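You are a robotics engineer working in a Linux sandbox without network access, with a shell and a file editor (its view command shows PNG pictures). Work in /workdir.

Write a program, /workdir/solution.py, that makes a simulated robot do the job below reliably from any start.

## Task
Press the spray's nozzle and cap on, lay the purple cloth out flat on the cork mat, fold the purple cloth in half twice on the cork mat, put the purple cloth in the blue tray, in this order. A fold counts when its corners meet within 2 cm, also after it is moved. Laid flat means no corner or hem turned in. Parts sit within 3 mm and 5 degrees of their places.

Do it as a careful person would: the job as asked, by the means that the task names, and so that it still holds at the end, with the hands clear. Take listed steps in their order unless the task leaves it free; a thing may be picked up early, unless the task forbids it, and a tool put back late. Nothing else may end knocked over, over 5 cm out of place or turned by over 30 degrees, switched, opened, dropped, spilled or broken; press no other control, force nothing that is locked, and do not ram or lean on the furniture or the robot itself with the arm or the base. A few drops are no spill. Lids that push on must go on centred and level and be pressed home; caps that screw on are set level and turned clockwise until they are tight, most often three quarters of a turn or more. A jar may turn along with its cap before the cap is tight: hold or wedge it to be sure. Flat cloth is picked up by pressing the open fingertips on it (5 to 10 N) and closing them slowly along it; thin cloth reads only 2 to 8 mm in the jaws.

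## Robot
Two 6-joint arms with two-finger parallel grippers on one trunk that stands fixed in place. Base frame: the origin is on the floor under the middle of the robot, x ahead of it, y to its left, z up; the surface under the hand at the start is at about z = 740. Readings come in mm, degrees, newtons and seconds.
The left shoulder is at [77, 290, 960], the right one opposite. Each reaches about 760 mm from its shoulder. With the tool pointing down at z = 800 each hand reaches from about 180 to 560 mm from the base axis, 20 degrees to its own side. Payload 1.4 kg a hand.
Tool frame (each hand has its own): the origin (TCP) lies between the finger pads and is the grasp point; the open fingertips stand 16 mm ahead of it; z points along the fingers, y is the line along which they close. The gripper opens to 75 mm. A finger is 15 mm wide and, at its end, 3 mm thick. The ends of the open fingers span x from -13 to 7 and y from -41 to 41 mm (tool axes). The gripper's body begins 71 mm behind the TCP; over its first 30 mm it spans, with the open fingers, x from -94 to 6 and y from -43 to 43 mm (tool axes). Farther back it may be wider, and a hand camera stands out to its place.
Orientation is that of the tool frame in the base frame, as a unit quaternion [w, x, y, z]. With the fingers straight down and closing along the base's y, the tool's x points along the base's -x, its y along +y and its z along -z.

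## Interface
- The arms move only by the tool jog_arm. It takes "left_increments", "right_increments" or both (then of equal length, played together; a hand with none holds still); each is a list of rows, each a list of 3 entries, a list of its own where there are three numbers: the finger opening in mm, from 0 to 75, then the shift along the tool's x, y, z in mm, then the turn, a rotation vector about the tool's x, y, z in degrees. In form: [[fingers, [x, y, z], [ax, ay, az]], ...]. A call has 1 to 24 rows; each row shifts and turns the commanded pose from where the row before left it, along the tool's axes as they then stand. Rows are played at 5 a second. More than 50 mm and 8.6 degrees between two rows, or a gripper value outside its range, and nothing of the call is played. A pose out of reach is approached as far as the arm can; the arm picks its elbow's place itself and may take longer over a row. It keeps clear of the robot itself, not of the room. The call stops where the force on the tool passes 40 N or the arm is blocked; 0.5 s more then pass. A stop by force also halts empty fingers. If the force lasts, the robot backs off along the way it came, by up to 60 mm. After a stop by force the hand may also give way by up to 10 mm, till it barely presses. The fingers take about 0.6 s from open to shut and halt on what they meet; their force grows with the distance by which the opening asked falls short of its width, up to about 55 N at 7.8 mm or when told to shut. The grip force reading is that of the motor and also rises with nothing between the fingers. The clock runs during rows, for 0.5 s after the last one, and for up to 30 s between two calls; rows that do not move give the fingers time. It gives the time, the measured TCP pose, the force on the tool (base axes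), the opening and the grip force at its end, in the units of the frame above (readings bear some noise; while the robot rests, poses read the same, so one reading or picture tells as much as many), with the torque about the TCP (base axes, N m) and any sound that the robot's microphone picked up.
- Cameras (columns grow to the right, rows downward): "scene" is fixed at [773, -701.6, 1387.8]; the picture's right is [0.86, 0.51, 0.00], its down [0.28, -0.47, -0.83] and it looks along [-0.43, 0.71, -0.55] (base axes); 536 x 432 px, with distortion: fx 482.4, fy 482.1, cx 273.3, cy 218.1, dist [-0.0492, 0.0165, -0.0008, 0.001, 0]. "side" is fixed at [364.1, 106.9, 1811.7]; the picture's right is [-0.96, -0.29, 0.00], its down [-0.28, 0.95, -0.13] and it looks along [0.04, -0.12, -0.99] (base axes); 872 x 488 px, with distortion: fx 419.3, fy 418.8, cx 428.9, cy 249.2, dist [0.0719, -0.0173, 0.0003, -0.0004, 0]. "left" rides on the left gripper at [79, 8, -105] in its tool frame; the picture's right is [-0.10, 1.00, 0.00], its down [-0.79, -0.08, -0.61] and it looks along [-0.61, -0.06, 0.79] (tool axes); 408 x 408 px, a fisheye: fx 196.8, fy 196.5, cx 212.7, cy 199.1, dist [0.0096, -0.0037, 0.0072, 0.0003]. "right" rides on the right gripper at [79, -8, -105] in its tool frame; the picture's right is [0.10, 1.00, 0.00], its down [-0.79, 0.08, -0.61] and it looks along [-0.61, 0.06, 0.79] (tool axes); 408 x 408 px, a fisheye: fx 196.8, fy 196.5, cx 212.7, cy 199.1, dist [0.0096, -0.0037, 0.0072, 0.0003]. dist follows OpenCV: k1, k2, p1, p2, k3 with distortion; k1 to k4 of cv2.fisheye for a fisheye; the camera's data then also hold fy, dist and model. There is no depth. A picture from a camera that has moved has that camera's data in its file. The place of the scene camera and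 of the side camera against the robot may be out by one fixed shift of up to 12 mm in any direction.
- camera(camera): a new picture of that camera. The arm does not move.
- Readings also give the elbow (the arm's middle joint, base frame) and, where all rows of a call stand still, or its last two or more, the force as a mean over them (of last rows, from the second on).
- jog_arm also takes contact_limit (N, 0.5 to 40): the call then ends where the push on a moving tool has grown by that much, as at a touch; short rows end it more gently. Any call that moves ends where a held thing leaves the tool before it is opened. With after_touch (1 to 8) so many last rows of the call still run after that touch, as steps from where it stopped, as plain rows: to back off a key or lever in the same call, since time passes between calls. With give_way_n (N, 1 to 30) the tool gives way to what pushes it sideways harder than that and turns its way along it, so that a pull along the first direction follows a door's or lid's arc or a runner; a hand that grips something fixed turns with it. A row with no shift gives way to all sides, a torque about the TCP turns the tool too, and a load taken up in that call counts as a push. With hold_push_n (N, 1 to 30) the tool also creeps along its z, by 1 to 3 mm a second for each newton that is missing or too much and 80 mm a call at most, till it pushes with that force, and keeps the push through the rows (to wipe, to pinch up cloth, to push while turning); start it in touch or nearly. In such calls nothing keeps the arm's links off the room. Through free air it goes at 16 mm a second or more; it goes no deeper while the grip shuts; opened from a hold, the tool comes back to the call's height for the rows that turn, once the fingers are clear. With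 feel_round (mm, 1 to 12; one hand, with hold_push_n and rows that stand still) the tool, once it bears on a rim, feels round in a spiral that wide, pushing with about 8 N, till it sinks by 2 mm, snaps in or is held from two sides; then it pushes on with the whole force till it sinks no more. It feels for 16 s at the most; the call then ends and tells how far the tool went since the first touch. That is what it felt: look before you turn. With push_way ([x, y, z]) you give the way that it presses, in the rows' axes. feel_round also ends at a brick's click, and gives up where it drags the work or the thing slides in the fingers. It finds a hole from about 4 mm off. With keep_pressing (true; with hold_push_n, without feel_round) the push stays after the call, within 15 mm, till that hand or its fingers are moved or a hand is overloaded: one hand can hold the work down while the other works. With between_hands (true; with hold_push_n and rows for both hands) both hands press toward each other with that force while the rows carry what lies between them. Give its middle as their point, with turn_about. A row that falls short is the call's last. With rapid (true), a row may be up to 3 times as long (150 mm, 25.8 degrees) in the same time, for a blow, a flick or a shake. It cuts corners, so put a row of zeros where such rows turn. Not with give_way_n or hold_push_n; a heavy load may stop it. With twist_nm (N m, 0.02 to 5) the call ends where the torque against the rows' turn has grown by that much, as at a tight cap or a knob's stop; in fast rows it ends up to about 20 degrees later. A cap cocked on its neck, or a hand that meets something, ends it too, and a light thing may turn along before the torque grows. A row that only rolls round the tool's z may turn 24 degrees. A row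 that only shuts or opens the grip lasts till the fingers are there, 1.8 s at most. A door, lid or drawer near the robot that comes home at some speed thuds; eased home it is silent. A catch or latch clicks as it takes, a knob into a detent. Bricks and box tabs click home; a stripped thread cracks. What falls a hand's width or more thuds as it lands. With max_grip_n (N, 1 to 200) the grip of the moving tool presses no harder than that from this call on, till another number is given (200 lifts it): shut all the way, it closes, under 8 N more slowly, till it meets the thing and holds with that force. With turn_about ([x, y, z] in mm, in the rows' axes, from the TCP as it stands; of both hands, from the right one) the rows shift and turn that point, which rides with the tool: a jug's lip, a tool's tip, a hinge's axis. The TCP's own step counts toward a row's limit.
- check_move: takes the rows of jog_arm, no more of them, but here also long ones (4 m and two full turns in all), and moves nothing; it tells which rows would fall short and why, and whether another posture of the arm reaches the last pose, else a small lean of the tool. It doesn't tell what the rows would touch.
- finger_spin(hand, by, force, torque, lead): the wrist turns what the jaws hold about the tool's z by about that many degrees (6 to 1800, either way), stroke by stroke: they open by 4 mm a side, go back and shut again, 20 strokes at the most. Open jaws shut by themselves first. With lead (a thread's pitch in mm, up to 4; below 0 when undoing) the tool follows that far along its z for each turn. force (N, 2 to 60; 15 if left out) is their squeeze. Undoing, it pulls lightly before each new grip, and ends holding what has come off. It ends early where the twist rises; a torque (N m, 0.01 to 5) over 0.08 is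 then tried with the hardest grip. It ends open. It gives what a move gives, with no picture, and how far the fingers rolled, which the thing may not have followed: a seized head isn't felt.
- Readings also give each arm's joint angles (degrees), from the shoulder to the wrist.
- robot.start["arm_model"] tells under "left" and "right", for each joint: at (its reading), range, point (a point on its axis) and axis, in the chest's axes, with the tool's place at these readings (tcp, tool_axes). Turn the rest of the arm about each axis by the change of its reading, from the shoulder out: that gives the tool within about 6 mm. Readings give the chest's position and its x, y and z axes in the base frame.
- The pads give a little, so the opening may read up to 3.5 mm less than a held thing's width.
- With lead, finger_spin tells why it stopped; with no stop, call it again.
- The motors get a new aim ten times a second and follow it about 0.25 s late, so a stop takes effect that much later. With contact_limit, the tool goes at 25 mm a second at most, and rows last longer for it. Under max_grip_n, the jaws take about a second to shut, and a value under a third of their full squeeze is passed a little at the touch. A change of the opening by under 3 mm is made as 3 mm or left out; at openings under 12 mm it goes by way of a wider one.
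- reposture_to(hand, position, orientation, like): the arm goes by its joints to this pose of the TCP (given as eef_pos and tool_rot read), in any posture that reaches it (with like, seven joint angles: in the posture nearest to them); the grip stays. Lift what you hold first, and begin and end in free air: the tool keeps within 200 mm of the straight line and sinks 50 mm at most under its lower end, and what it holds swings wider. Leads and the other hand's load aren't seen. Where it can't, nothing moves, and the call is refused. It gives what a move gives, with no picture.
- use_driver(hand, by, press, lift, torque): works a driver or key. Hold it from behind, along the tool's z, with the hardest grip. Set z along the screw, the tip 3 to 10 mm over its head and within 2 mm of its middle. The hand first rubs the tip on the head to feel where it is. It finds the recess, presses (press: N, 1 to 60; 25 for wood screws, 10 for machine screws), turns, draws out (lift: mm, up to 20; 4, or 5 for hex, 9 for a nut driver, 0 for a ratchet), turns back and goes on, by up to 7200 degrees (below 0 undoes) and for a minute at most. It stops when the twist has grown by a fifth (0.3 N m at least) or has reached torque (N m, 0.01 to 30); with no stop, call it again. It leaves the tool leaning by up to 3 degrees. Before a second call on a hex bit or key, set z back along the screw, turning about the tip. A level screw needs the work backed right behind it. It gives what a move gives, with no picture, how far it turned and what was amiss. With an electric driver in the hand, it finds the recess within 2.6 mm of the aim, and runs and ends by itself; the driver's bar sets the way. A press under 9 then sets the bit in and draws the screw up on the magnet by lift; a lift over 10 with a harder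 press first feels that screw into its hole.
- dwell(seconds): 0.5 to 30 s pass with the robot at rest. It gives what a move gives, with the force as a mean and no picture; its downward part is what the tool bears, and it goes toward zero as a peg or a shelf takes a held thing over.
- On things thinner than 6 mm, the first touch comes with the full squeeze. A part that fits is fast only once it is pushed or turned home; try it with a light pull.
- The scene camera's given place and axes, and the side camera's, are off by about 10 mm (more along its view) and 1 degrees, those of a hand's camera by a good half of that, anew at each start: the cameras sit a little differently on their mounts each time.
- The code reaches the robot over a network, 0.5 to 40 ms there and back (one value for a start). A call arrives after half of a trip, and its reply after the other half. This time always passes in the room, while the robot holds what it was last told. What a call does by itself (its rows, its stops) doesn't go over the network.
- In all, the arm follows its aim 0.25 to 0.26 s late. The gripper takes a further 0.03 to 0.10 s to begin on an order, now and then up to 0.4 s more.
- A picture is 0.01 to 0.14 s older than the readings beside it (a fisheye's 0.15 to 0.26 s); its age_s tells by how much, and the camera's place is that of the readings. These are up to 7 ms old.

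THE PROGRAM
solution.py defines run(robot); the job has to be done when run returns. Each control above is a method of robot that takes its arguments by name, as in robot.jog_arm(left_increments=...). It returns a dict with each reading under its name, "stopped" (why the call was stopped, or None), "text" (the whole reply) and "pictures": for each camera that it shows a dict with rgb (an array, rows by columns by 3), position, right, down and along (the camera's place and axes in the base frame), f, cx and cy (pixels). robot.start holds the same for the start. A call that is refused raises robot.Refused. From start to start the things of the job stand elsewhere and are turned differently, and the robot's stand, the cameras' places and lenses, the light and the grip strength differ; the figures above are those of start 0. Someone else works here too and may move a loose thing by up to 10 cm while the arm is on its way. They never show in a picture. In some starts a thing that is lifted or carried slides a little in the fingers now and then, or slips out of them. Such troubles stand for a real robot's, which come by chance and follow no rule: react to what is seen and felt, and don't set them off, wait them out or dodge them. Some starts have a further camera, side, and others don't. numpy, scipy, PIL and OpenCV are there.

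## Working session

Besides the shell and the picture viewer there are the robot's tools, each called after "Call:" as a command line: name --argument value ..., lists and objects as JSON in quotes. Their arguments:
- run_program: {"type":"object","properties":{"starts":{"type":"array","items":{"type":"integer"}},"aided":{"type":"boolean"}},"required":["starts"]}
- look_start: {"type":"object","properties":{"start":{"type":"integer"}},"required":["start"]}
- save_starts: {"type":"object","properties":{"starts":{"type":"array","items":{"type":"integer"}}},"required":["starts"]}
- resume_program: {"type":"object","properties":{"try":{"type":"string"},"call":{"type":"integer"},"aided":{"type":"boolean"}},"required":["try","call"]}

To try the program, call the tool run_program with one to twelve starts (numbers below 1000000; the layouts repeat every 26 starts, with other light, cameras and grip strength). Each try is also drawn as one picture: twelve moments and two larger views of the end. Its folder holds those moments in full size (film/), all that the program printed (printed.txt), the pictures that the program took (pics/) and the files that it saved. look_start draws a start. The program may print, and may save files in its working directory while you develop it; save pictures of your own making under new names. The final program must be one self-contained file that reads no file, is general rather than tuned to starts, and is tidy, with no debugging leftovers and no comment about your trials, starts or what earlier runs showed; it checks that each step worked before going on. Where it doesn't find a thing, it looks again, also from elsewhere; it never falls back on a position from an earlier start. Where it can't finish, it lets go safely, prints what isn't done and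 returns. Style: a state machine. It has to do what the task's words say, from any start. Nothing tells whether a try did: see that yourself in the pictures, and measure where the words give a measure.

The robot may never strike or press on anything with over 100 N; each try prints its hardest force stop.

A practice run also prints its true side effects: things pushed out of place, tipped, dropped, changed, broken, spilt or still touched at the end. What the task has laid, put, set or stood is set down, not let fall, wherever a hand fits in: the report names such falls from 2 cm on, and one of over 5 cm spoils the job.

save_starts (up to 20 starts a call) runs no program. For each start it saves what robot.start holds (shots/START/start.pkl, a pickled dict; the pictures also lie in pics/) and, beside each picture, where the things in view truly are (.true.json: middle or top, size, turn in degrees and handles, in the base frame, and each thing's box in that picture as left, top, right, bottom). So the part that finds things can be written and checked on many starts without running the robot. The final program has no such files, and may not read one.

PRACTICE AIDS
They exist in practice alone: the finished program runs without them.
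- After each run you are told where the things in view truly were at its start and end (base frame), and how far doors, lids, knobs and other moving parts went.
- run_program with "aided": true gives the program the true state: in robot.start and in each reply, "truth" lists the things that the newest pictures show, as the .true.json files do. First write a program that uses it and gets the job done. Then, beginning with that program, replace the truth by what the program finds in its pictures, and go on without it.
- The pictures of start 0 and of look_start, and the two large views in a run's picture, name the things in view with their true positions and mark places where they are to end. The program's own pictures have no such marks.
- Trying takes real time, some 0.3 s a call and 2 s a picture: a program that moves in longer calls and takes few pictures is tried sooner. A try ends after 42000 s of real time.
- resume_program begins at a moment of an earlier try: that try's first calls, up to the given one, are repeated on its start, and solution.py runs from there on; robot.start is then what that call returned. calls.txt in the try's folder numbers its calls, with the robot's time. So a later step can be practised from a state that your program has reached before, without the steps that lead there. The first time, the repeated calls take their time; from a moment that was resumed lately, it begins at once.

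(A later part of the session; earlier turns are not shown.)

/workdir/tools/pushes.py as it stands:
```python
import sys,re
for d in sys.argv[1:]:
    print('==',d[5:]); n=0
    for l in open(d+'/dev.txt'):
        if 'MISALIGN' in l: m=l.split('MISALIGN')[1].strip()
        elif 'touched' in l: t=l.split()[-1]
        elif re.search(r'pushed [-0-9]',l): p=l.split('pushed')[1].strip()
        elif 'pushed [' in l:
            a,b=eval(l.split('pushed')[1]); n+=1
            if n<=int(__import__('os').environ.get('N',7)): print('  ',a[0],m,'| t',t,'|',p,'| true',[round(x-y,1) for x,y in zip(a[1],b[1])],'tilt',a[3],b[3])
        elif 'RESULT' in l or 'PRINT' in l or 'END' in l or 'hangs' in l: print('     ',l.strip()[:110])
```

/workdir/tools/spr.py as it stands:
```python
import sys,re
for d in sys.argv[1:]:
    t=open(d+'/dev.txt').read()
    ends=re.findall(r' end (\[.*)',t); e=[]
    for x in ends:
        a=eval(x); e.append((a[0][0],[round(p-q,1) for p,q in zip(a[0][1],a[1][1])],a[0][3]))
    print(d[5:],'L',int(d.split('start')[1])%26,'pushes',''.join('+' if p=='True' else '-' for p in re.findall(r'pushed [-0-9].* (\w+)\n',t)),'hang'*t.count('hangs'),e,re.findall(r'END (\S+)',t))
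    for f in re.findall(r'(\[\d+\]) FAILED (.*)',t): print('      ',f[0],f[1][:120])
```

```bash
cd /workdir && N=9 python3 tools/pushes.py runs/151_start{1042,1047,1049,1051,1044} | grep -v -e PRINT -e END; echo; sed -n '/MISALIGN/,/pushed \[/p' runs/151_start1049/dev.txt | head -40 | cut -c1-90; echo;  sed -n '/RESULT/,$p' runs/151_start1051/dev.txt | sed -n '/MISALIGN/,/pushed \[/p' | head -45 | cut -c1-90; python3 tools/spr.py runs/14[023]_start* | grep pushes | awk '{printf "%s:%s ", $3,$5}'
```

```text
== 151_start1042
   nozzle ahead -0.5 side -0.3 z 0.5 (24, 10) | t 1.16 | 0.0 19.53 -1.78 5.08 False | true [-1.0, 1.0, 64.0] tilt 0 0
   nozzle ahead -0.4 side -0.3 z 0.2 (24, 10) | t 0.65 | 2.0 20.32 -1.19 5.15 False | true [2.0, 1.0, 64.0] tilt 0 0
   nozzle ahead -0.6 side 0.1 z 0.9 (24, 10) | t 0.52 | 3.5 20.09 -1.26 4.97 False | true [3.0, 0.0, 64.0] tilt 1 0
   nozzle ahead 0.1 side 0.1 z 0.2 (24, 9) | t 0.63 | -1.8 20.17 -1.5 4.83 False | true [-2.0, -2.0, 64.0] tilt 0 0
   nozzle ahead -0.3 side -0.1 z 0.6 (24, 10) | t 0.99 | -3.5 19.66 -1.83 4.86 False | true [-4.0, -2.0, 64.0] tilt 0 0
   nozzle ahead -0.3 side 0.3 z 0.3 (25, 10) | t -1.59 | 1.0 15.32 -5.34 -1.24 True | true [0.0, 0.0, 57.0] tilt 1 0
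      [353] RESULT nozzle [ 0.   0.  -1.1] [1.0, 0.81, 1.0, 0.47]
== 151_start1047
   nozzle ahead 0.1 side -0.0 z 0.5 (19, 10) | t -0.68 | 0.0 18.97 -7.7 -2.68 True | true [0.0, 0.0, 58.0] tilt 2 0
      [163] RESULT nozzle [ 0.   0.  -0.8] [1.0, 0.79, 1.0, 0.38]
   cap ahead 2.3 side -0.3 z -1.2 (-4, 10) | t -9.2 | 0.0 0.55 -11.04 3.77 False | true [-1.0, 0.0, 57.0] tilt 1 2
   cap ahead 1.2 side -0.3 z -0.6 (-5, 10) | t -8.56 | 2.0 18.68 -3.89 11.56 False | true [3.0, -1.1, 67.0] tilt 0 0
   cap ahead 1.5 side -0.3 z -0.5 (-5, 10) | t -9.04 | 3.5 20.05 -3.77 11.19 False | true [4.0, -0.1, 67.0] tilt 1 0
   cap ahead 1.3 side 0.7 z -0.0 (-5, 10) | t -21.93 | -1.8 10.96 -3.38 -1.31 True | true [0.0, 0.0, 53.0] tilt 0 0
      [372] RESULT cap [ 0.   0.  -0.7] [1.0, 0.78, 1.0, 0.38]
== 151_start1049
   nozzle ahead -0.7 side 0.2 z 0.5 (-5, 10) | t 0.67 | 0.0 20.81 -1.82 4.55 False | true [-2.0, 0.0, 64.0] tilt 1 0
   nozzle ahead -0.3 side 1.0 z 0.2 (-4, 10) | t 1.21 | 2.0 20.41 -2.21 4.7 False | true [2.0, 1.0, 64.0] tilt 1 0
   nozzle ahead 0.0 side 1.1 z 0.7 (-4, 10) | t 1.02 | 3.5 18.64 -2.0 4.73 False | true [3.0, 1.0, 64.0] tilt 1 0
   nozzle ahead -0.1 side 1.1 z 0.1 (-4, 10) | t 1.23 | -1.8 19.01 -1.9 5.03 False | true [-2.0, 1.0, 64.0] tilt 1 0
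   nozzle ahead 0.3 side 0.7 z 0.4 (-4, 10) | t 0.78 | -3.5 23.02 -2.18 4.3 False | true [-4.0, 2.0, 64.0] tilt 1 0
   nozzle ahead -0.3 side 0.4 z 0.8 (-4, 10) | t -0.92 | 1.0 17.23 -7.18 -2.4 True | true [0.0, 0.0, 57.0] tilt 1 0
      [235] RESULT nozzle [ 0.   0.  -0.2] [0.92, 0.77, 0.72, 0.21]
   cap ahead -0.8 side 0.1 z 1.4 (-5, 10) | t -23.49 | 0.0 19.12 -3.41 -2.91 True | true [0.0, 1.0, 53.0] tilt 1 1
      [362] RESULT cap [0.  0.  0.4] [0.96, 0.76, 0.97, 0.22]
== 151_start1051
   nozzle ahead -0.3 side 0.1 z 0.2 (-10, 19) | t -2.03 | 0.0 18.98 -11.19 -7.52 True | true [0.0, 0.0, 57.0] tilt 1 0
      [120] RESULT nozzle [ 0.   0.  -1.1] [1.0, 0.0, 1.0, 0.76]
   cap ahead 1.5 side 0.6 z -1.2 (-9, 19) | t 7.03 | -0.0 11.88 -17.77 13.26 False | true [-1.1, -2.0, 71.0] tilt 19 4
   cap ahead -1.7 side 0.8 z 3.4 (-10, 19) | t 6.42 | -2.0 21.14 -7.02 23.4 False | true [-2.0, 0.0, 86.0] tilt 17 0
   cap ahead -0.7 side 0.5 z 2.6 (-9, 19) | t 6.69 | -3.5 21.98 -7.15 23.55 False | true [-3.0, 1.1, 86.0] tilt 17 0
   cap ahead -1.2 side 0.5 z 1.9 (-9, 19) | t 6.95 | 1.8 18.39 -6.76 24.19 False | true [0.0, 1.0, 85.0] tilt 17 0
   cap ahead -1.8 side 0.1 z 3.7 (-10, 20) | t 5.64 | 3.5 5.67 -19.21 10.43 False | true [1.0, 1.0, 70.0] tilt 15 0
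   cap ahead -2.6 side -0.2 z 3.0 (-9, 19) | t 6.5 | -1.0 20.71 -7.33 23.17 False | true [-2.0, 1.0, 86.0] tilt 14 0
== 151_start1044
   nozzle ahead 0.4 side 0.4 z 0.1 (80, 15) | t -0.73 | 0.0 12.31 -6.44 -1.48 True | true [0.0, 0.0, 58.0] tilt 4 0
      [115] RESULT nozzle [0.  0.  0.3] [1.0, 0.37, 0.86, 0.41]
   cap ahead 0.1 side -0.7 z -0.2 (80, 15) | t -23.36 | 0.0 16.44 -3.42 -2.78 True | true [0.0, 0.0, 53.0] tilt 0 0
      [287] RESULT cap [0. 0. 0.] [1.0, 0.37, 1.0, 0.4]

[93]    MISALIGN ahead -0.7 side 0.2 z 0.5 (-5, 10)
[94]       sink 0.0 [-1.  -0.4 28.8] [-0.1  0.   0.7] False
[95]       sink 0.0 [-0.6 -0.1 25.9] [-0.5  0.1  0.1] False
[96]       sink 0.0 [-0.9 -0.5 23.1] [-0.2  0.1  0.4] False
[97]       sink 0.0 [ 0.2 -0.4 22.1] [ 0.1 -0.3  0.5] False
[98]       sink 0.0 [ 0.  -0.3 19.1] [-0.3 -0.   0.5] False
[99]       sink 0.0 [ 0.2 -0.2 16. ] [ 0.  -0.3  0.3] False
[100]       sink 0.0 [-0.4  0.1 13.6] [-0.1 -0.2  0.4] False
[101]       sink 3.7 [-0.5  0.2 12.4] [-0.9 -0.7  4. ] False
[101]    touched 0.67
[102]       sink 7.2 [-0.3 -0.1 12.5] [-2.1 -0.3  7.6] False
[103]       sink 14.0 [-0.  -0.6 13.1] [ 0.4 -0.5 14.3] False
[104]       sink 16.1 [ 0.1 -0.2 13.1] [-0.2 -0.8 16.4] False
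[105]       sink 16.5 [-0.4 -0.6 12.9] [-1.7  0.3 16.9] False
[106]       sink 20.4 [-0.2 -0.2 13.2] [-0.1 -0.8 20.8] False
[106]    pushed 0.0 20.81 -1.82 4.55 False
[106]     pushed [('nozzle', [423.2, -379.2, 861.0], 31.0, 1), ('bottle', [425.2, -379.2, 
[118]    MISALIGN ahead -0.3 side 1.0 z 0.2 (-4, 10)
[119]       sink 0.0 [-0.5  0.2 25.1] [-0.5 -0.1  0.7] False
[120]       sink 0.0 [ 0.2  0.2 22.5] [-0.3 -0.1  0.6] False
[121]       sink 0.0 [-0.6  0.2 20. ] [ 0.3 -0.1  0.5] False
[122]       sink 0.0 [-0.4  0.2 18.1] [-0.   0.3  0.3] False
[123]       sink 0.0 [-0.7 -0.4 15.1] [0.1 0.1 0.6] False
[124]       sink 0.0 [ 0.2 -0.3 12.2] [-0.1 -0.1  1.1] False
[125]       sink 9.0 [ 0.7 -0.4 12.9] [ 0.7 -0.9  9.7] False
[125]    touched 1.21
[126]       sink 11.2 [ 0.7 -0.2 12.9] [ 0.5 -0.3 11.9] False
[127]       sink 14.1 [ 0.9  0.  13.1] [ 0.7 -1.2 14.8] False
[128]       sink 17.2 [ 1.1  0.5 13.3] [ 0.6 -0.6 17.9] False
[129]       sink 19.8 [ 1.   0.3 13.3] [ 0.9 -0.6 20.4] False
[129]    pushed 2.0 20.41 -2.21 4.7 False
[129]     pushed [('nozzle', [425.2, -378.2, 861.0], 31.0, 1), ('bottle', [423.2, -379.2, 
[141]    MISALIGN ahead 0.0 side 1.1 z 0.7 (-4, 10)
[142]       sink 0.0 [-3.   1.  24.8] [-0.9  0.1  0. ] False
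[143]       sink 0.0 [-2.   0.7 23.4] [-1.4  0.5  0.2] False
[144]       sink 0.0 [-0.3  0.3 20.4] [-0.7  0.2  0.3] False
[145]       sink 0.0 [ 0.6  0.6 18.3] [-0.3  0.3  0.9] False
[146]       sink 0.0 [ 0.7 -0.2 16. ] [0.1 0.1 0.6] False
[147]       sink 0.0 [ 0.  -0.1 13.4] [-0.4  0.2  0.1] False
[148]       sink 7.6 [ 0.1 -0.5 12.7] [0.3 0.2 7.8] False

[221]    MISALIGN ahead 1.5 side 0.6 z -1.2 (-9, 19)
[222]       sink 0.0 [ 0.3 -0.5 41.2] [2.9 0.1 0.5] False
[223]       sink 0.0 [ 1.2 -0.4 39. ] [ 3.6  0.3 -0. ] False
[224]       sink 0.0 [-0.2 -0.3 36.6] [ 3.3 -0.1  0.3] False
[225]       sink 0.0 [ 1.1  0.2 35.9] [ 3.  -0.1  0.4] False
[226]       sink 3.9 [ 1.7  0.1 37. ] [ 2.7 -0.1  4.2] False
[226]    touched 7.03
[227]       sink 5.7 [ 1.3  0.4 36.7] [2.4 0.2 6. ] False
[228]       sink 8.0 [ 0.9 -0.3 36.5] [1.3 0.4 8.3] False
[229]       sink 7.5 [ 0.9  0.3 35.5] [-1.7 -0.1  7.8] False
[230]       sink 12.0 [ 1.6 -0.7 36.1] [ 0.3  0.6 12.3] False
[231]       sink 15.3 [ 1.2 -0.3 36.5] [ 1.1  0.  15.6] False
[232]       sink 16.7 [ 1.6 -0.8 35.3] [ 1.  -0.1 17. ] False
[233]       sink 11.6 [-7.4  0.2 22.6] [ 0.6  0.3 11.9] False
[233]    pushed -0.0 11.88 -17.77 13.26 False
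[233]     pushed [('cap', [585.4, -284.1, 869.0], -132.0, 19), ('bottle', [586.5, -282.1, 
[244]    MISALIGN ahead -1.7 side 0.8 z 3.4 (-10, 19)
[245]       sink 0.0 [ 2.  -3.  39.7] [3.  0.2 0.5] False
[246]       sink 0.0 [ 1.4 -1.4 37.2] [3.  0.4 0.7] False
[247]       sink 0.0 [ 0.  -0.7 36.3] [ 2.7 -0.3  2.3] False
[248]       sink 3.5 [ 1.4 -0.8 36.4] [2.1 0.1 4.2] False
[248]    touched 6.42
[249]       sink 5.6 [-0.1 -0.3 36. ] [ 1.4 -0.6  6.3] False
[250]       sink 8.0 [ 0.  -0.9 35.8] [ 0.  -0.4  8.7] False
[251]       sink 9.2 [ 1.6 -0.2 35.6] [-1.9 -0.2  9.9] False
[252]       sink 13.6 [ 1.   0.2 36.3] [-0.2 -0.9 14.2] False
[253]       sink 13.4 [ 1.2 -0.3 35.4] [-2.2 -0.6 14.1] False
[254]       sink 15.9 [ 1.1  0.3 35.6] [-2.2 -1.1 16.5] False
[255]       sink 20.5 [ 0.8 -0.1 35.6] [-1.4 -0.2 21.1] False
[255]    pushed -2.0 21.14 -7.02 23.4 False
[255]     pushed [('cap', [587.5, -281.2, 883.0], -132.0, 17), ('bottle', [589.5, -281.2, 
[269]    MISALIGN ahead -0.7 side 0.5 z 2.6 (-9, 19)
[270]       sink 0.0 [ 0.2 -1.  37.8] [3.1 0.  0.6] False
[271]       sink 0.0 [ 0.5 -0.3 37.2] [1.6 0.1 0. ] False
[272]       sink 0.0 [ 0.1  0.2 36.1] [2.8 0.1 2.6] False
[273]       sink 4.3 [ 1.5 -0.1 36.7] [ 1.7 -0.   4.8] False
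[273]    touched 6.69
[274]       sink 0.0 [-0.5 -0.1 34.7] [-2.2 -0.1  2.3] False
[275]       sink 7.8 [ 1.   0.2 36.7] [ 0.6 -0.5  8.4] False
[276]       sink 6.4 [ 0.2  0.6 35.5] [-2.1 -0.7  7. ] False
[277]       sink 10.6 [ 0.7  0.3 35.8] [-1.1 -0.2 11.2] False
[278]       sink 15.1 [ 1.2 -0.4 36.5] [-0.5 -0.2 15.7] False
[279]       sink 16.6 [ 1.  -0.7 35.9] [-2.5 -0.2 17.1] False
[280]       sink 21.4 [ 0.6  0.4 36. ] [-1.6 -0.4 22. ] False
[280]    pushed -3.5 21.98 -7.15 23.55 False
2:++ 4:-++ 7:++ 8:++ 9:++ 11:[] 12:++ 14:++ 19:------ 20:++ 22:++ 24:-++ 0:++ 1:++ 3:++ 5:++ 6:-++ 10:++ 13:++ 15:++ 16:++ 17:++ 19:---++ 21:++ 22:++ 25:+-+ 2:++ 4:--++ 7:++ 8:++ 9:++ 11:-+---+ 12:++ 14:-++ 18:++ 20:++ 
```

```bash
cd /workdir && ls && wc -l src/*.py final.py && cmp final.py solution.py && echo same && grep -n "SECONDS" src/*.py
```

```text
__pycache__
dev.txt
fallback.py
final.py
old28
old29
old30
pics
runs
shots
solution.py
src
start0
tools
view
   205 src/arm.py
    42 src/arm0.py
   188 src/arm_ctx20.py
   238 src/calib.py
   335 src/cloth.py
   289 src/cloth_ctx15.py
   325 src/cloth_ctx20.py
   330 src/cloth_ctx28.py
   130 src/clothsee.py
   100 src/dev.py
    14 src/dev0.py
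    87 src/exp_base.py
   136 src/exp_classic.py
    66 src/exp_corner.py
    27 src/exp_damage.py
    43 src/exp_diag.py
    31 src/exp_diag2.py
    87 src/exp_diag3.py
    11 src/exp_edge.py
    42 src/exp_fold.py
   104 src/exp_fold2.py
   138 src/exp_fold3.py
    31 src/exp_fold4.py
    17 src/exp_fold5.py
    42 src/exp_job.py
    57 src/exp_lift2.py
     7 src/exp_low.py
    25 src/exp_mirror.py
    47 src/exp_mount.py
   124 src/exp_old2.py
    27 src/exp_prim.py
    43 src/exp_rake.py
    26 src/exp_rel.py
    38 src/exp_scoop.py
     7 src/exp_spray.py
    35 src/exp_sq.py
    65 src/exp_tow.py
    16 src/exp_two.py
    21 src/exp_watch.py
   295 src/fold.py
   176 src/fold_crease.py
   228 src/fold_ctx10.py
   305 src/fold_ctx15.py
   301 src/fold_ctx16.py
   286 src/fold_ctx18.py
   297 src/fold_ctx19.py
   281 src/fold_ctx20.py
   309 src/fold_ctx21.py
   294 src/fold_ctx22.py
   282 src/fold_ctx25.py
   283 src/fold_ctx26.py
   286 src/fold_ctx28.py
   176 src/fold_old.py
   208 src/fold_slay.py
   242 src/fold_twohand.py
   378 src/job.py
   301 src/job_crease.py
   302 src/job_ctx10.py
   320 src/job_ctx15.py
   327 src/job_ctx16.py
   324 src/job_ctx18.py
   326 src/job_ctx19.py
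   327 src/job_ctx20.py
   328 src/job_ctx21.py
   327 src/job_ctx22.py
   326 src/job_ctx25.py
   352 src/job_ctx26.py
   360 src/job_ctx28.py
   302 src/job_old.py
   302 src/job_slay.py
   147 src/kin.py
    26 src/main.py
   194 src/parts.py
   101 src/pile.py
   184 src/plan.py
   162 src/plan_ctx20.py
   142 src/slay.py
   270 src/spray.py
   262 src/spray_ctx20.py
    70 src/view.py
  2511 final.py
 16816 total
same
src/job.py:16:    SECONDS = 26000.0
src/job.py:19:        self.rig, self.deadline = Rig(robot), time.monotonic() + self.SECONDS
```

```bash
cd /workdir && cat src/spray.py
```

```text
# ---------------------------------------------------------------- handling the spray's parts

HOLD = vec(2.0, 0.0, 9.0)
FINE_YAWS, FINE_TILTS = (grid.ravel() for grid in np.meshgrid(np.arange(-180.0, 180.0, 5.0), np.arange(-50.0, 58.0, 2.5)))
FINE = tool_axes(FINE_YAWS, FINE_TILTS)


def outward(arm, point):
    return heading(point - arm.kin.base)


def clash(posts, points, clear):
    """Whether points come near a post."""
    hit = np.zeros(points.shape[:-1], bool)
    for place, radius, top in posts.values():
        hit |= (norm((points - place)[..., :2]) < radius + clear) & (points[..., 2] < top + 3.0)
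    return hit


def other_posts(rig, part):
    return {name: post for name, post in rig.posts.items() if name != part.name}


def peek(arm, point, yaw, distance=170.0):
    """A close view of a point, as near as may be along a heading, past the bottle."""
    origin = arm.model.camera_mount()[0]
    options = []
    for more in (0.0, 50.0, 110.0, 180.0):
        points = point - POSTURES @ (origin + (distance + more) * vec(-0.36, 0.0, 0.93))
        cost = np.abs(wrap(YAWS - yaw)) + np.abs(TILTS - 25.0) + 0.25 * more + strain(arm, points, POSTURES, (0.0, -25.0))
        sight = point + (points + POSTURES @ origin - point) * np.linspace(0.1, 0.9, 9)[:, None, None]
        for place, radius, top in arm.rig.posts.values():
            if norm((place - point)[:2]) > radius:
                cost += 150.0 * ((norm((sight - place)[..., :2]) < radius + 16.0) & (sight[..., 2] < top + 10.0)).any(0)
        cost += 1000.0 * ((points[:, 2] - lowest_tip(POSTURES) < 820.0) | (finger_room(arm.rig.posts, points - UP * 10.0, POSTURES) < 15.0))
        options.append((cost.min(), points[cost.argmin()], POSTURES[cost.argmin()]))
    cost, *pose = min(options, key=lambda option: option[0])
    if cost > 1000.0:
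        raise Failed("the hand cannot get a close view")
    glide(arm.rig, {arm: pose})
    return arm.look()


def close_in(arm, part, goal, axes, opening=None):
    """Come straight down to a pose that goes with a part, placing the part against the hand on the way."""
    glide(arm.rig, {arm: (goal() + UP * 70.0, axes)}, None if opening is None else {arm: [opening]})
    for height in (70.0, 30.0, 0.0):
        if height < 70.0:
            arm.move(goal() + UP * height, axes, step=15.0)
        view = arm.look()
        view.origin, view.axes = arm.model.camera(arm.q)
        steep = unit(view.origin - part.centre)[2] > 0.55 or height == 70.0
        fitted = type(part)(part.centre, part.axis).fit([view], (2.5, 1.0, 0.3, 0.1), np.eye(3)[:2] if steep else [axes[:, 1], UP])
        log('      close', part.name, fitted.centre, round(fitted.agreement(view), 2), steep)
        if fitted.agreement(view) > part.least:
            part.centre, part.axis = fitted.centre, fitted.axis
        elif not height:
            raise Failed(f"the {part.name} is not where it was seen")
    return view


def across_sight(arm, part, view):
    """Two directions across a view's line of sight to a part."""
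    return [arm.axes[:, 1], np.cross(arm.axes[:, 1], unit(part.centre - view.origin))]


def grasp_poses(arm, part, axes):
    """Poses that straddle a part, and what each costs. At the end of the arm's reach they take its near end.

    Other parts should be clear of the fingers and of the camera's sight, and a posture that has failed is shunned."""
    tip = at_height(part.centre, part.centre[2] - part.height + (part.hold if part.upright else 3.0))
    others = other_posts(arm.rig, part)
    middle = tip_pose(tip, axes, HOLD)[0]
    points = np.array([middle, middle + 2.0 * UP - along(outward(arm, tip)) * (3.0 if part.upright else 0.3 * part.length)])
    cost = strain(arm, points, np.array([axes, axes]), (0.0, 30.0), -2.0, others) + [[0.0], [120.0]]
    cost += 3.0 * np.maximum(np.degrees(np.arcsin(axes[:, 2, 0])) - 30.0, 0.0)
    sight = tip + (points + axes @ arm.model.camera_mount()[0] - tip) * np.linspace(0.1, 0.8, 8)[:, None, None, None]
    cost += 150.0 * clash(others, sight, 0.5 * part.radius).any(0)
    for place, posture in arm.tried:
        cost += 250.0 * (norm(place - part.centre) < 15.0) * (angle_between(axes, posture) < 30.0)
    for side in (-1.0, 1.0):
        for spot in (vec(3.0, side * (part.radius + 10.0), 14.0), vec(-3.0, side * (part.radius + 14.0), -5.0)):
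            cost += 300.0 * clash(others, points + axes @ spot, 8.0)
    return points[cost.argmin(0), np.arange(len(axes))], cost.min(0)


def grasp(arm, part, axes):
    """Close the fingers on a part and lift it. The arm then knows the part's place in the tool's frame."""
    def goal():
        return grasp_poses(arm, part, axes[None])[0][0]

    arm.tried.append((part.centre, axes))
    endwise = abs(part.axis @ axes[:, 1])
    opening = 2.0 * part.radius + 16.0 + (part.length - part.radius) * endwise
    close_in(arm, part, lambda: goal() + UP * (part.height + 14.0), axes, opening)
    del arm.rig.posts[part.name]
    height = arm.sink(goal(), axes, 4.0, 3.0)[1]
    view = arm.glimpse()
    part.fit([view], (0.4, 0.1), across_sight(arm, part, view))
    log('   grasp', part.centre, round(part.agreement(view), 2), arm.point - goal())
    if height > goal()[2] + 7.0 or part.agreement(view) < 0.25:
        raise Failed(f"the fingers did not come down round the {part.name}")
    for again in (True, True, False):
        arm.fingers(0.0, 4, max_grip_n=part.grip)
        view = arm.glimpse()
        if abs(arm.width + 1.5 - (part.length if endwise > 0.7 else 2.0 * part.radius)) > 4.0:
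            raise Failed(f"the fingers missed the {part.name}")
        part.centre = part.centre + ((arm.point - part.centre) @ arm.axes[:, 1]) * arm.axes[:, 1]
        part.fit([view], (0.6, 0.3, 0.1), across_sight(arm, part, view)[1:])
        miss = at_height(goal() - arm.point, 0.0)
        log('   edge', miss @ axes[:, 0])
        if not again or miss @ axes[:, 0] < 3.0:
            break
        # At the pads' edge the part would spring out under a push: take it again.
        arm.fingers(opening, 3)
        arm.shift(miss + UP * 2.0)
        arm.sink(at_height(goal(), height), axes, 4.0)
    arm.held = type(part)(arm.axes.T @ (part.centre - arm.point), arm.axes.T @ part.axis)
    arm.held.clear, arm.tried = part.agreement(view), []
    log('   closed', arm.width, round(part.agreement(view), 2), arm.held.centre)
    arm.shift(UP * 60.0, step=15.0)


def follow_slide(arm, view):
    """Note how far the held part has slid down in the fingers. Returns whether it still sits straight in them."""
    held = arm.held
    if arm.width < 2.0 * held.radius - 5.0:
        arm.held = None
        raise Failed(f"the {held.name} slipped out of the fingers")
    part = type(held)(arm.point + arm.axes @ held.centre, arm.axes @ held.axis).fit([view], (1.5, 0.5, 0.1), [UP])
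    log('      slid', arm.axes.T @ (part.centre - arm.point) - held.centre, round(part.agreement(view), 2))
    held.centre = arm.axes.T @ (part.centre - arm.point)
    return part.agreement(view) > 0.6 * held.clear


def free_spot(rig, part):
    """A handy spot for a part on the mat's right half, clear of the other parts."""
    others = other_posts(rig, part)
    spots = rig.mat.centre + np.array([(x, y, 0.0) for x in np.arange(-140.0, 141.0, 20.0) for y in np.arange(-150.0, 1.0, 25.0)])
    return spots[(norm(spots[:, :2] - [390.0, -160.0]) + 500.0 * clash(others, spots, 110.0)
                  + 500.0 * clash(others, spots, 50.0)).argmin()]


def set_down(arm, spot, axes):
    """Put the held part on a spot of the bench and draw the hand up."""
    height = type(arm.held)(spot, axes @ arm.held.axis).height
    over_bottle(arm, spot)
    glide(arm.rig, {arm: (spot + UP * (height + 45.0) - axes @ arm.held.centre, axes)})
    follow_slide(arm, arm.glimpse())
    goal = spot + UP * height - axes @ arm.held.centre
    arm.move(goal + UP * 14.0, axes, step=12.0)
    arm.sink(goal - UP * 8.0, axes, 3.0, 2.0)
    let_go(arm)


def put_aside(arm):
    """Stand the held part on a free spot, the same way up as it is held. Returns the spot."""
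    spot, turns = free_spot(arm.rig, arm.held), np.arange(-180.0, 180.0, 10.0)
    axes = rot(2, turns) @ arm.axes
    points = spot + UP * arm.held.length / 2 - axes @ arm.held.centre
    set_down(arm, spot, axes[(strain(arm, points, axes, (0.0, 50.0)) + 0.1 * np.abs(turns)).argmin()])
    return spot


def let_go(arm):
    arm.play([arm.pose] * 3, np.linspace(arm.width, min(arm.width + 20.0, OPEN), 4)[1:])
    arm.held = None
    arm.shift(UP * 50.0, step=12.0)


def turn_over(arm, part):
    """Take a part to a free spot and stand it on its open end, or else lay it so that it can be stood up next."""
    spot = free_spot(arm.rig, part)
    askew = np.degrees(np.arcsin(np.abs(FINE[:, :, 1] @ part.axis).clip(0.0, 1.0)))
    costs = grasp_poses(arm, part, FINE)[1] + np.minimum(askew, 110.0 - askew) * 4.0
    point = spot + UP * (part.length / 2 + 2.0)
    places = strain(arm, np.tile(point, (len(FINE), 1)), FINE, (0.0, 50.0), posts=other_posts(arm.rig, part))
    picks, puts = np.argsort(costs)[:300], np.flatnonzero(places < 1000.0)
    after = np.einsum("pij,gj->gpi", FINE[puts], part.axis @ FINE[picks])
    standing = np.degrees(np.arccos(np.clip(-after[..., 2], -1.0, 1.0))) * 15.0 + 2000.0 * (askew[picks, None] > 8.0)
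    lying = 400.0 + np.abs(after[..., 2]) * 2000.0 + np.abs(wrap(heading(after) - outward(arm, spot)))
    total = costs[picks, None] + places[puts] + np.minimum(standing, lying)
    pick, put = np.unravel_index(total.argmin(), total.shape)
    log('   turn', part.name, yt(FINE[picks[pick]]), yt(FINE[puts[put]]), total.min(), costs[picks[pick]], after[pick, put])
    if costs[picks[pick]] > 1000.0:
        raise Failed(f"the {part.name} is out of reach")
    grasp(arm, part, FINE[picks[pick]])
    set_down(arm, spot, FINE[puts[put]])
    return type(part)(spot + UP * 15.0, after[pick, put])


def over_bottle(arm, goal):
    """Lift the hand over the bottle's height if the bottle is near its way."""
    way = arm.point + np.linspace(0.0, 1.0, 20)[:, None] * at_height(goal - arm.point, 0.0)
    if clash(arm.rig.posts, way - UP * 50.0, 70.0).any():
        arm.move(at_height(arm.aimed[0], 925.0), step=20.0)


def pressing_costs(arm, bottle, height, axes):
    """Costs of postures for pushing down on the bottle with the fingertips at a height over its foot.

    The push should pass near the wrist's soft joints, the elbow be well bent and the camera see the label."""
    points = tip_pose(bottle.foot + UP * height, axes, HOLD)[0]
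    cost = strain(arm, points, axes, (0.0, 45.0), posts={"bottle": (bottle.centre, 22.0, bottle.foot[2] + 90.0)})
    _, _, wrist, hand = arm.kin.chain(arm.kin.inverse(points, axes))[:4]
    out = along(outward(arm, hand))
    cost += 0.5 * np.hypot(((points - wrist) * out).sum(-1), ((points - hand) * np.cross(UP, out)).sum(-1))
    cost += 2.0 * np.maximum(50.0 - arm.model.joints(points + UP * 25.0, axes)[:, 2], 0.0)
    cost += 2.0 * np.maximum(np.abs(wrap(heading(axes[:, :, 0]) - heading(bottle.front))) - 100.0, 0.0)
    return cost + 1000.0 * (axes[:, 2, 0] > 0.0)


def push_on(arm, bottle):
    """Centre the held part over the bottle and push it home, trying spots round about. Returns whether it went on."""
    def over(height):
        return bottle.foot + UP * (height + held.length / 2) - axes @ held.centre

    held = arm.held
    upright = np.abs(FINE @ held.axis + UP).max(1)
    axes = FINE[(pressing_costs(arm, bottle, held.seat + held.hold, FINE) + 3000.0 * upright).argmin()]
    axes = from_rotvec(np.degrees(np.cross(UP, axes @ held.axis))) @ axes
    log('   push', yt(axes), heading(bottle.front))
    over_bottle(arm, bottle.centre)
    view = close_in(arm, bottle, lambda: over(held.entry + 18.0), axes)
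    ahead, clear, way = unit(np.cross(axes[:, 1], UP)), bottle.agreement(view), 0.0
    for nudge in (0.0, 2.0, 3.5, -1.8, -3.5, 1.0):
        if not follow_slide(arm, view):
            return False
        # Far out, the arm sags more than its model tells, and its tool swings outward at a touch.
        short = 1.2 if bottle.gauge(view) else 0.0
        goal = over(held.seat - 6.0) + ahead * (nudge * way - short)
        misalign(arm, held, bottle)
        push, touch, snapped = arm.sink(goal, axes, 3.5, 2.5)
        log('   touched', touch - over(held.entry)[2])
        # A touch that comes early means that the bottle is nearer to the camera than it seemed.
        way = way or np.sign(over(held.entry + 1.5)[2] - touch)
        if push and not snapped:
            push, height, snapped = arm.sink(goal, axes, 18.0, 2.0, onward=True)
            if not snapped and push > 14.0 and goal[2] + 0.4 < height < max(touch - 1.5, over(held.guided)[2]):
                snapped = arm.sink(goal, axes, 29.0, 2.0, onward=True)[2]
        log('   pushed', nudge * way, arm.force[2], arm.point[2] - touch, arm.point[2] - over(held.seat)[2], snapped)
        st('pushed', held.name, 'bottle')
        if snapped:
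            return True
        arm.ease_off()
        arm.shift(UP * 20.0, step=6.0)
        if Bottle(bottle.centre + UP * 8.0).fit([arm.glimpse()], (2.5, 0.8), [UP]).centre[2] > bottle.centre[2] + 9.0:
            log('   hangs')
            arm.sink(goal, axes, 30.0, 2.0)
            return True
        arm.move(over(held.entry + 24.0), axes, step=8.0)
        arm.sink(over(held.entry + 16.0), axes, 4.0, 3.0)
        view = arm.glimpse()
        if bottle.fit([view], (1.0, 0.3, 0.1)).agreement(view) < 0.5 * clear:
            raise Failed("the bottle has moved")
    return False


def press_home(arm, bottle, kind):
    """Press on a part that sits too high on the bottle with the shut fingertips."""
    def over(height):
        return tip_pose(bottle.foot + UP * (height + kind.length), axes, vec(4.0, 0.0, 15.0))[0]

    axes = FINE[pressing_costs(arm, bottle, kind.seat + kind.length, FINE).argmin()]
    bottle.gauge(close_in(arm, bottle, lambda: over(kind.entry + 16.0), axes, 0.0))
    arm.sink(over(kind.seat - 6.0), axes, 32.0, 2.0)
    arm.ease_off()
    arm.shift(UP * 50.0, step=12.0)
```

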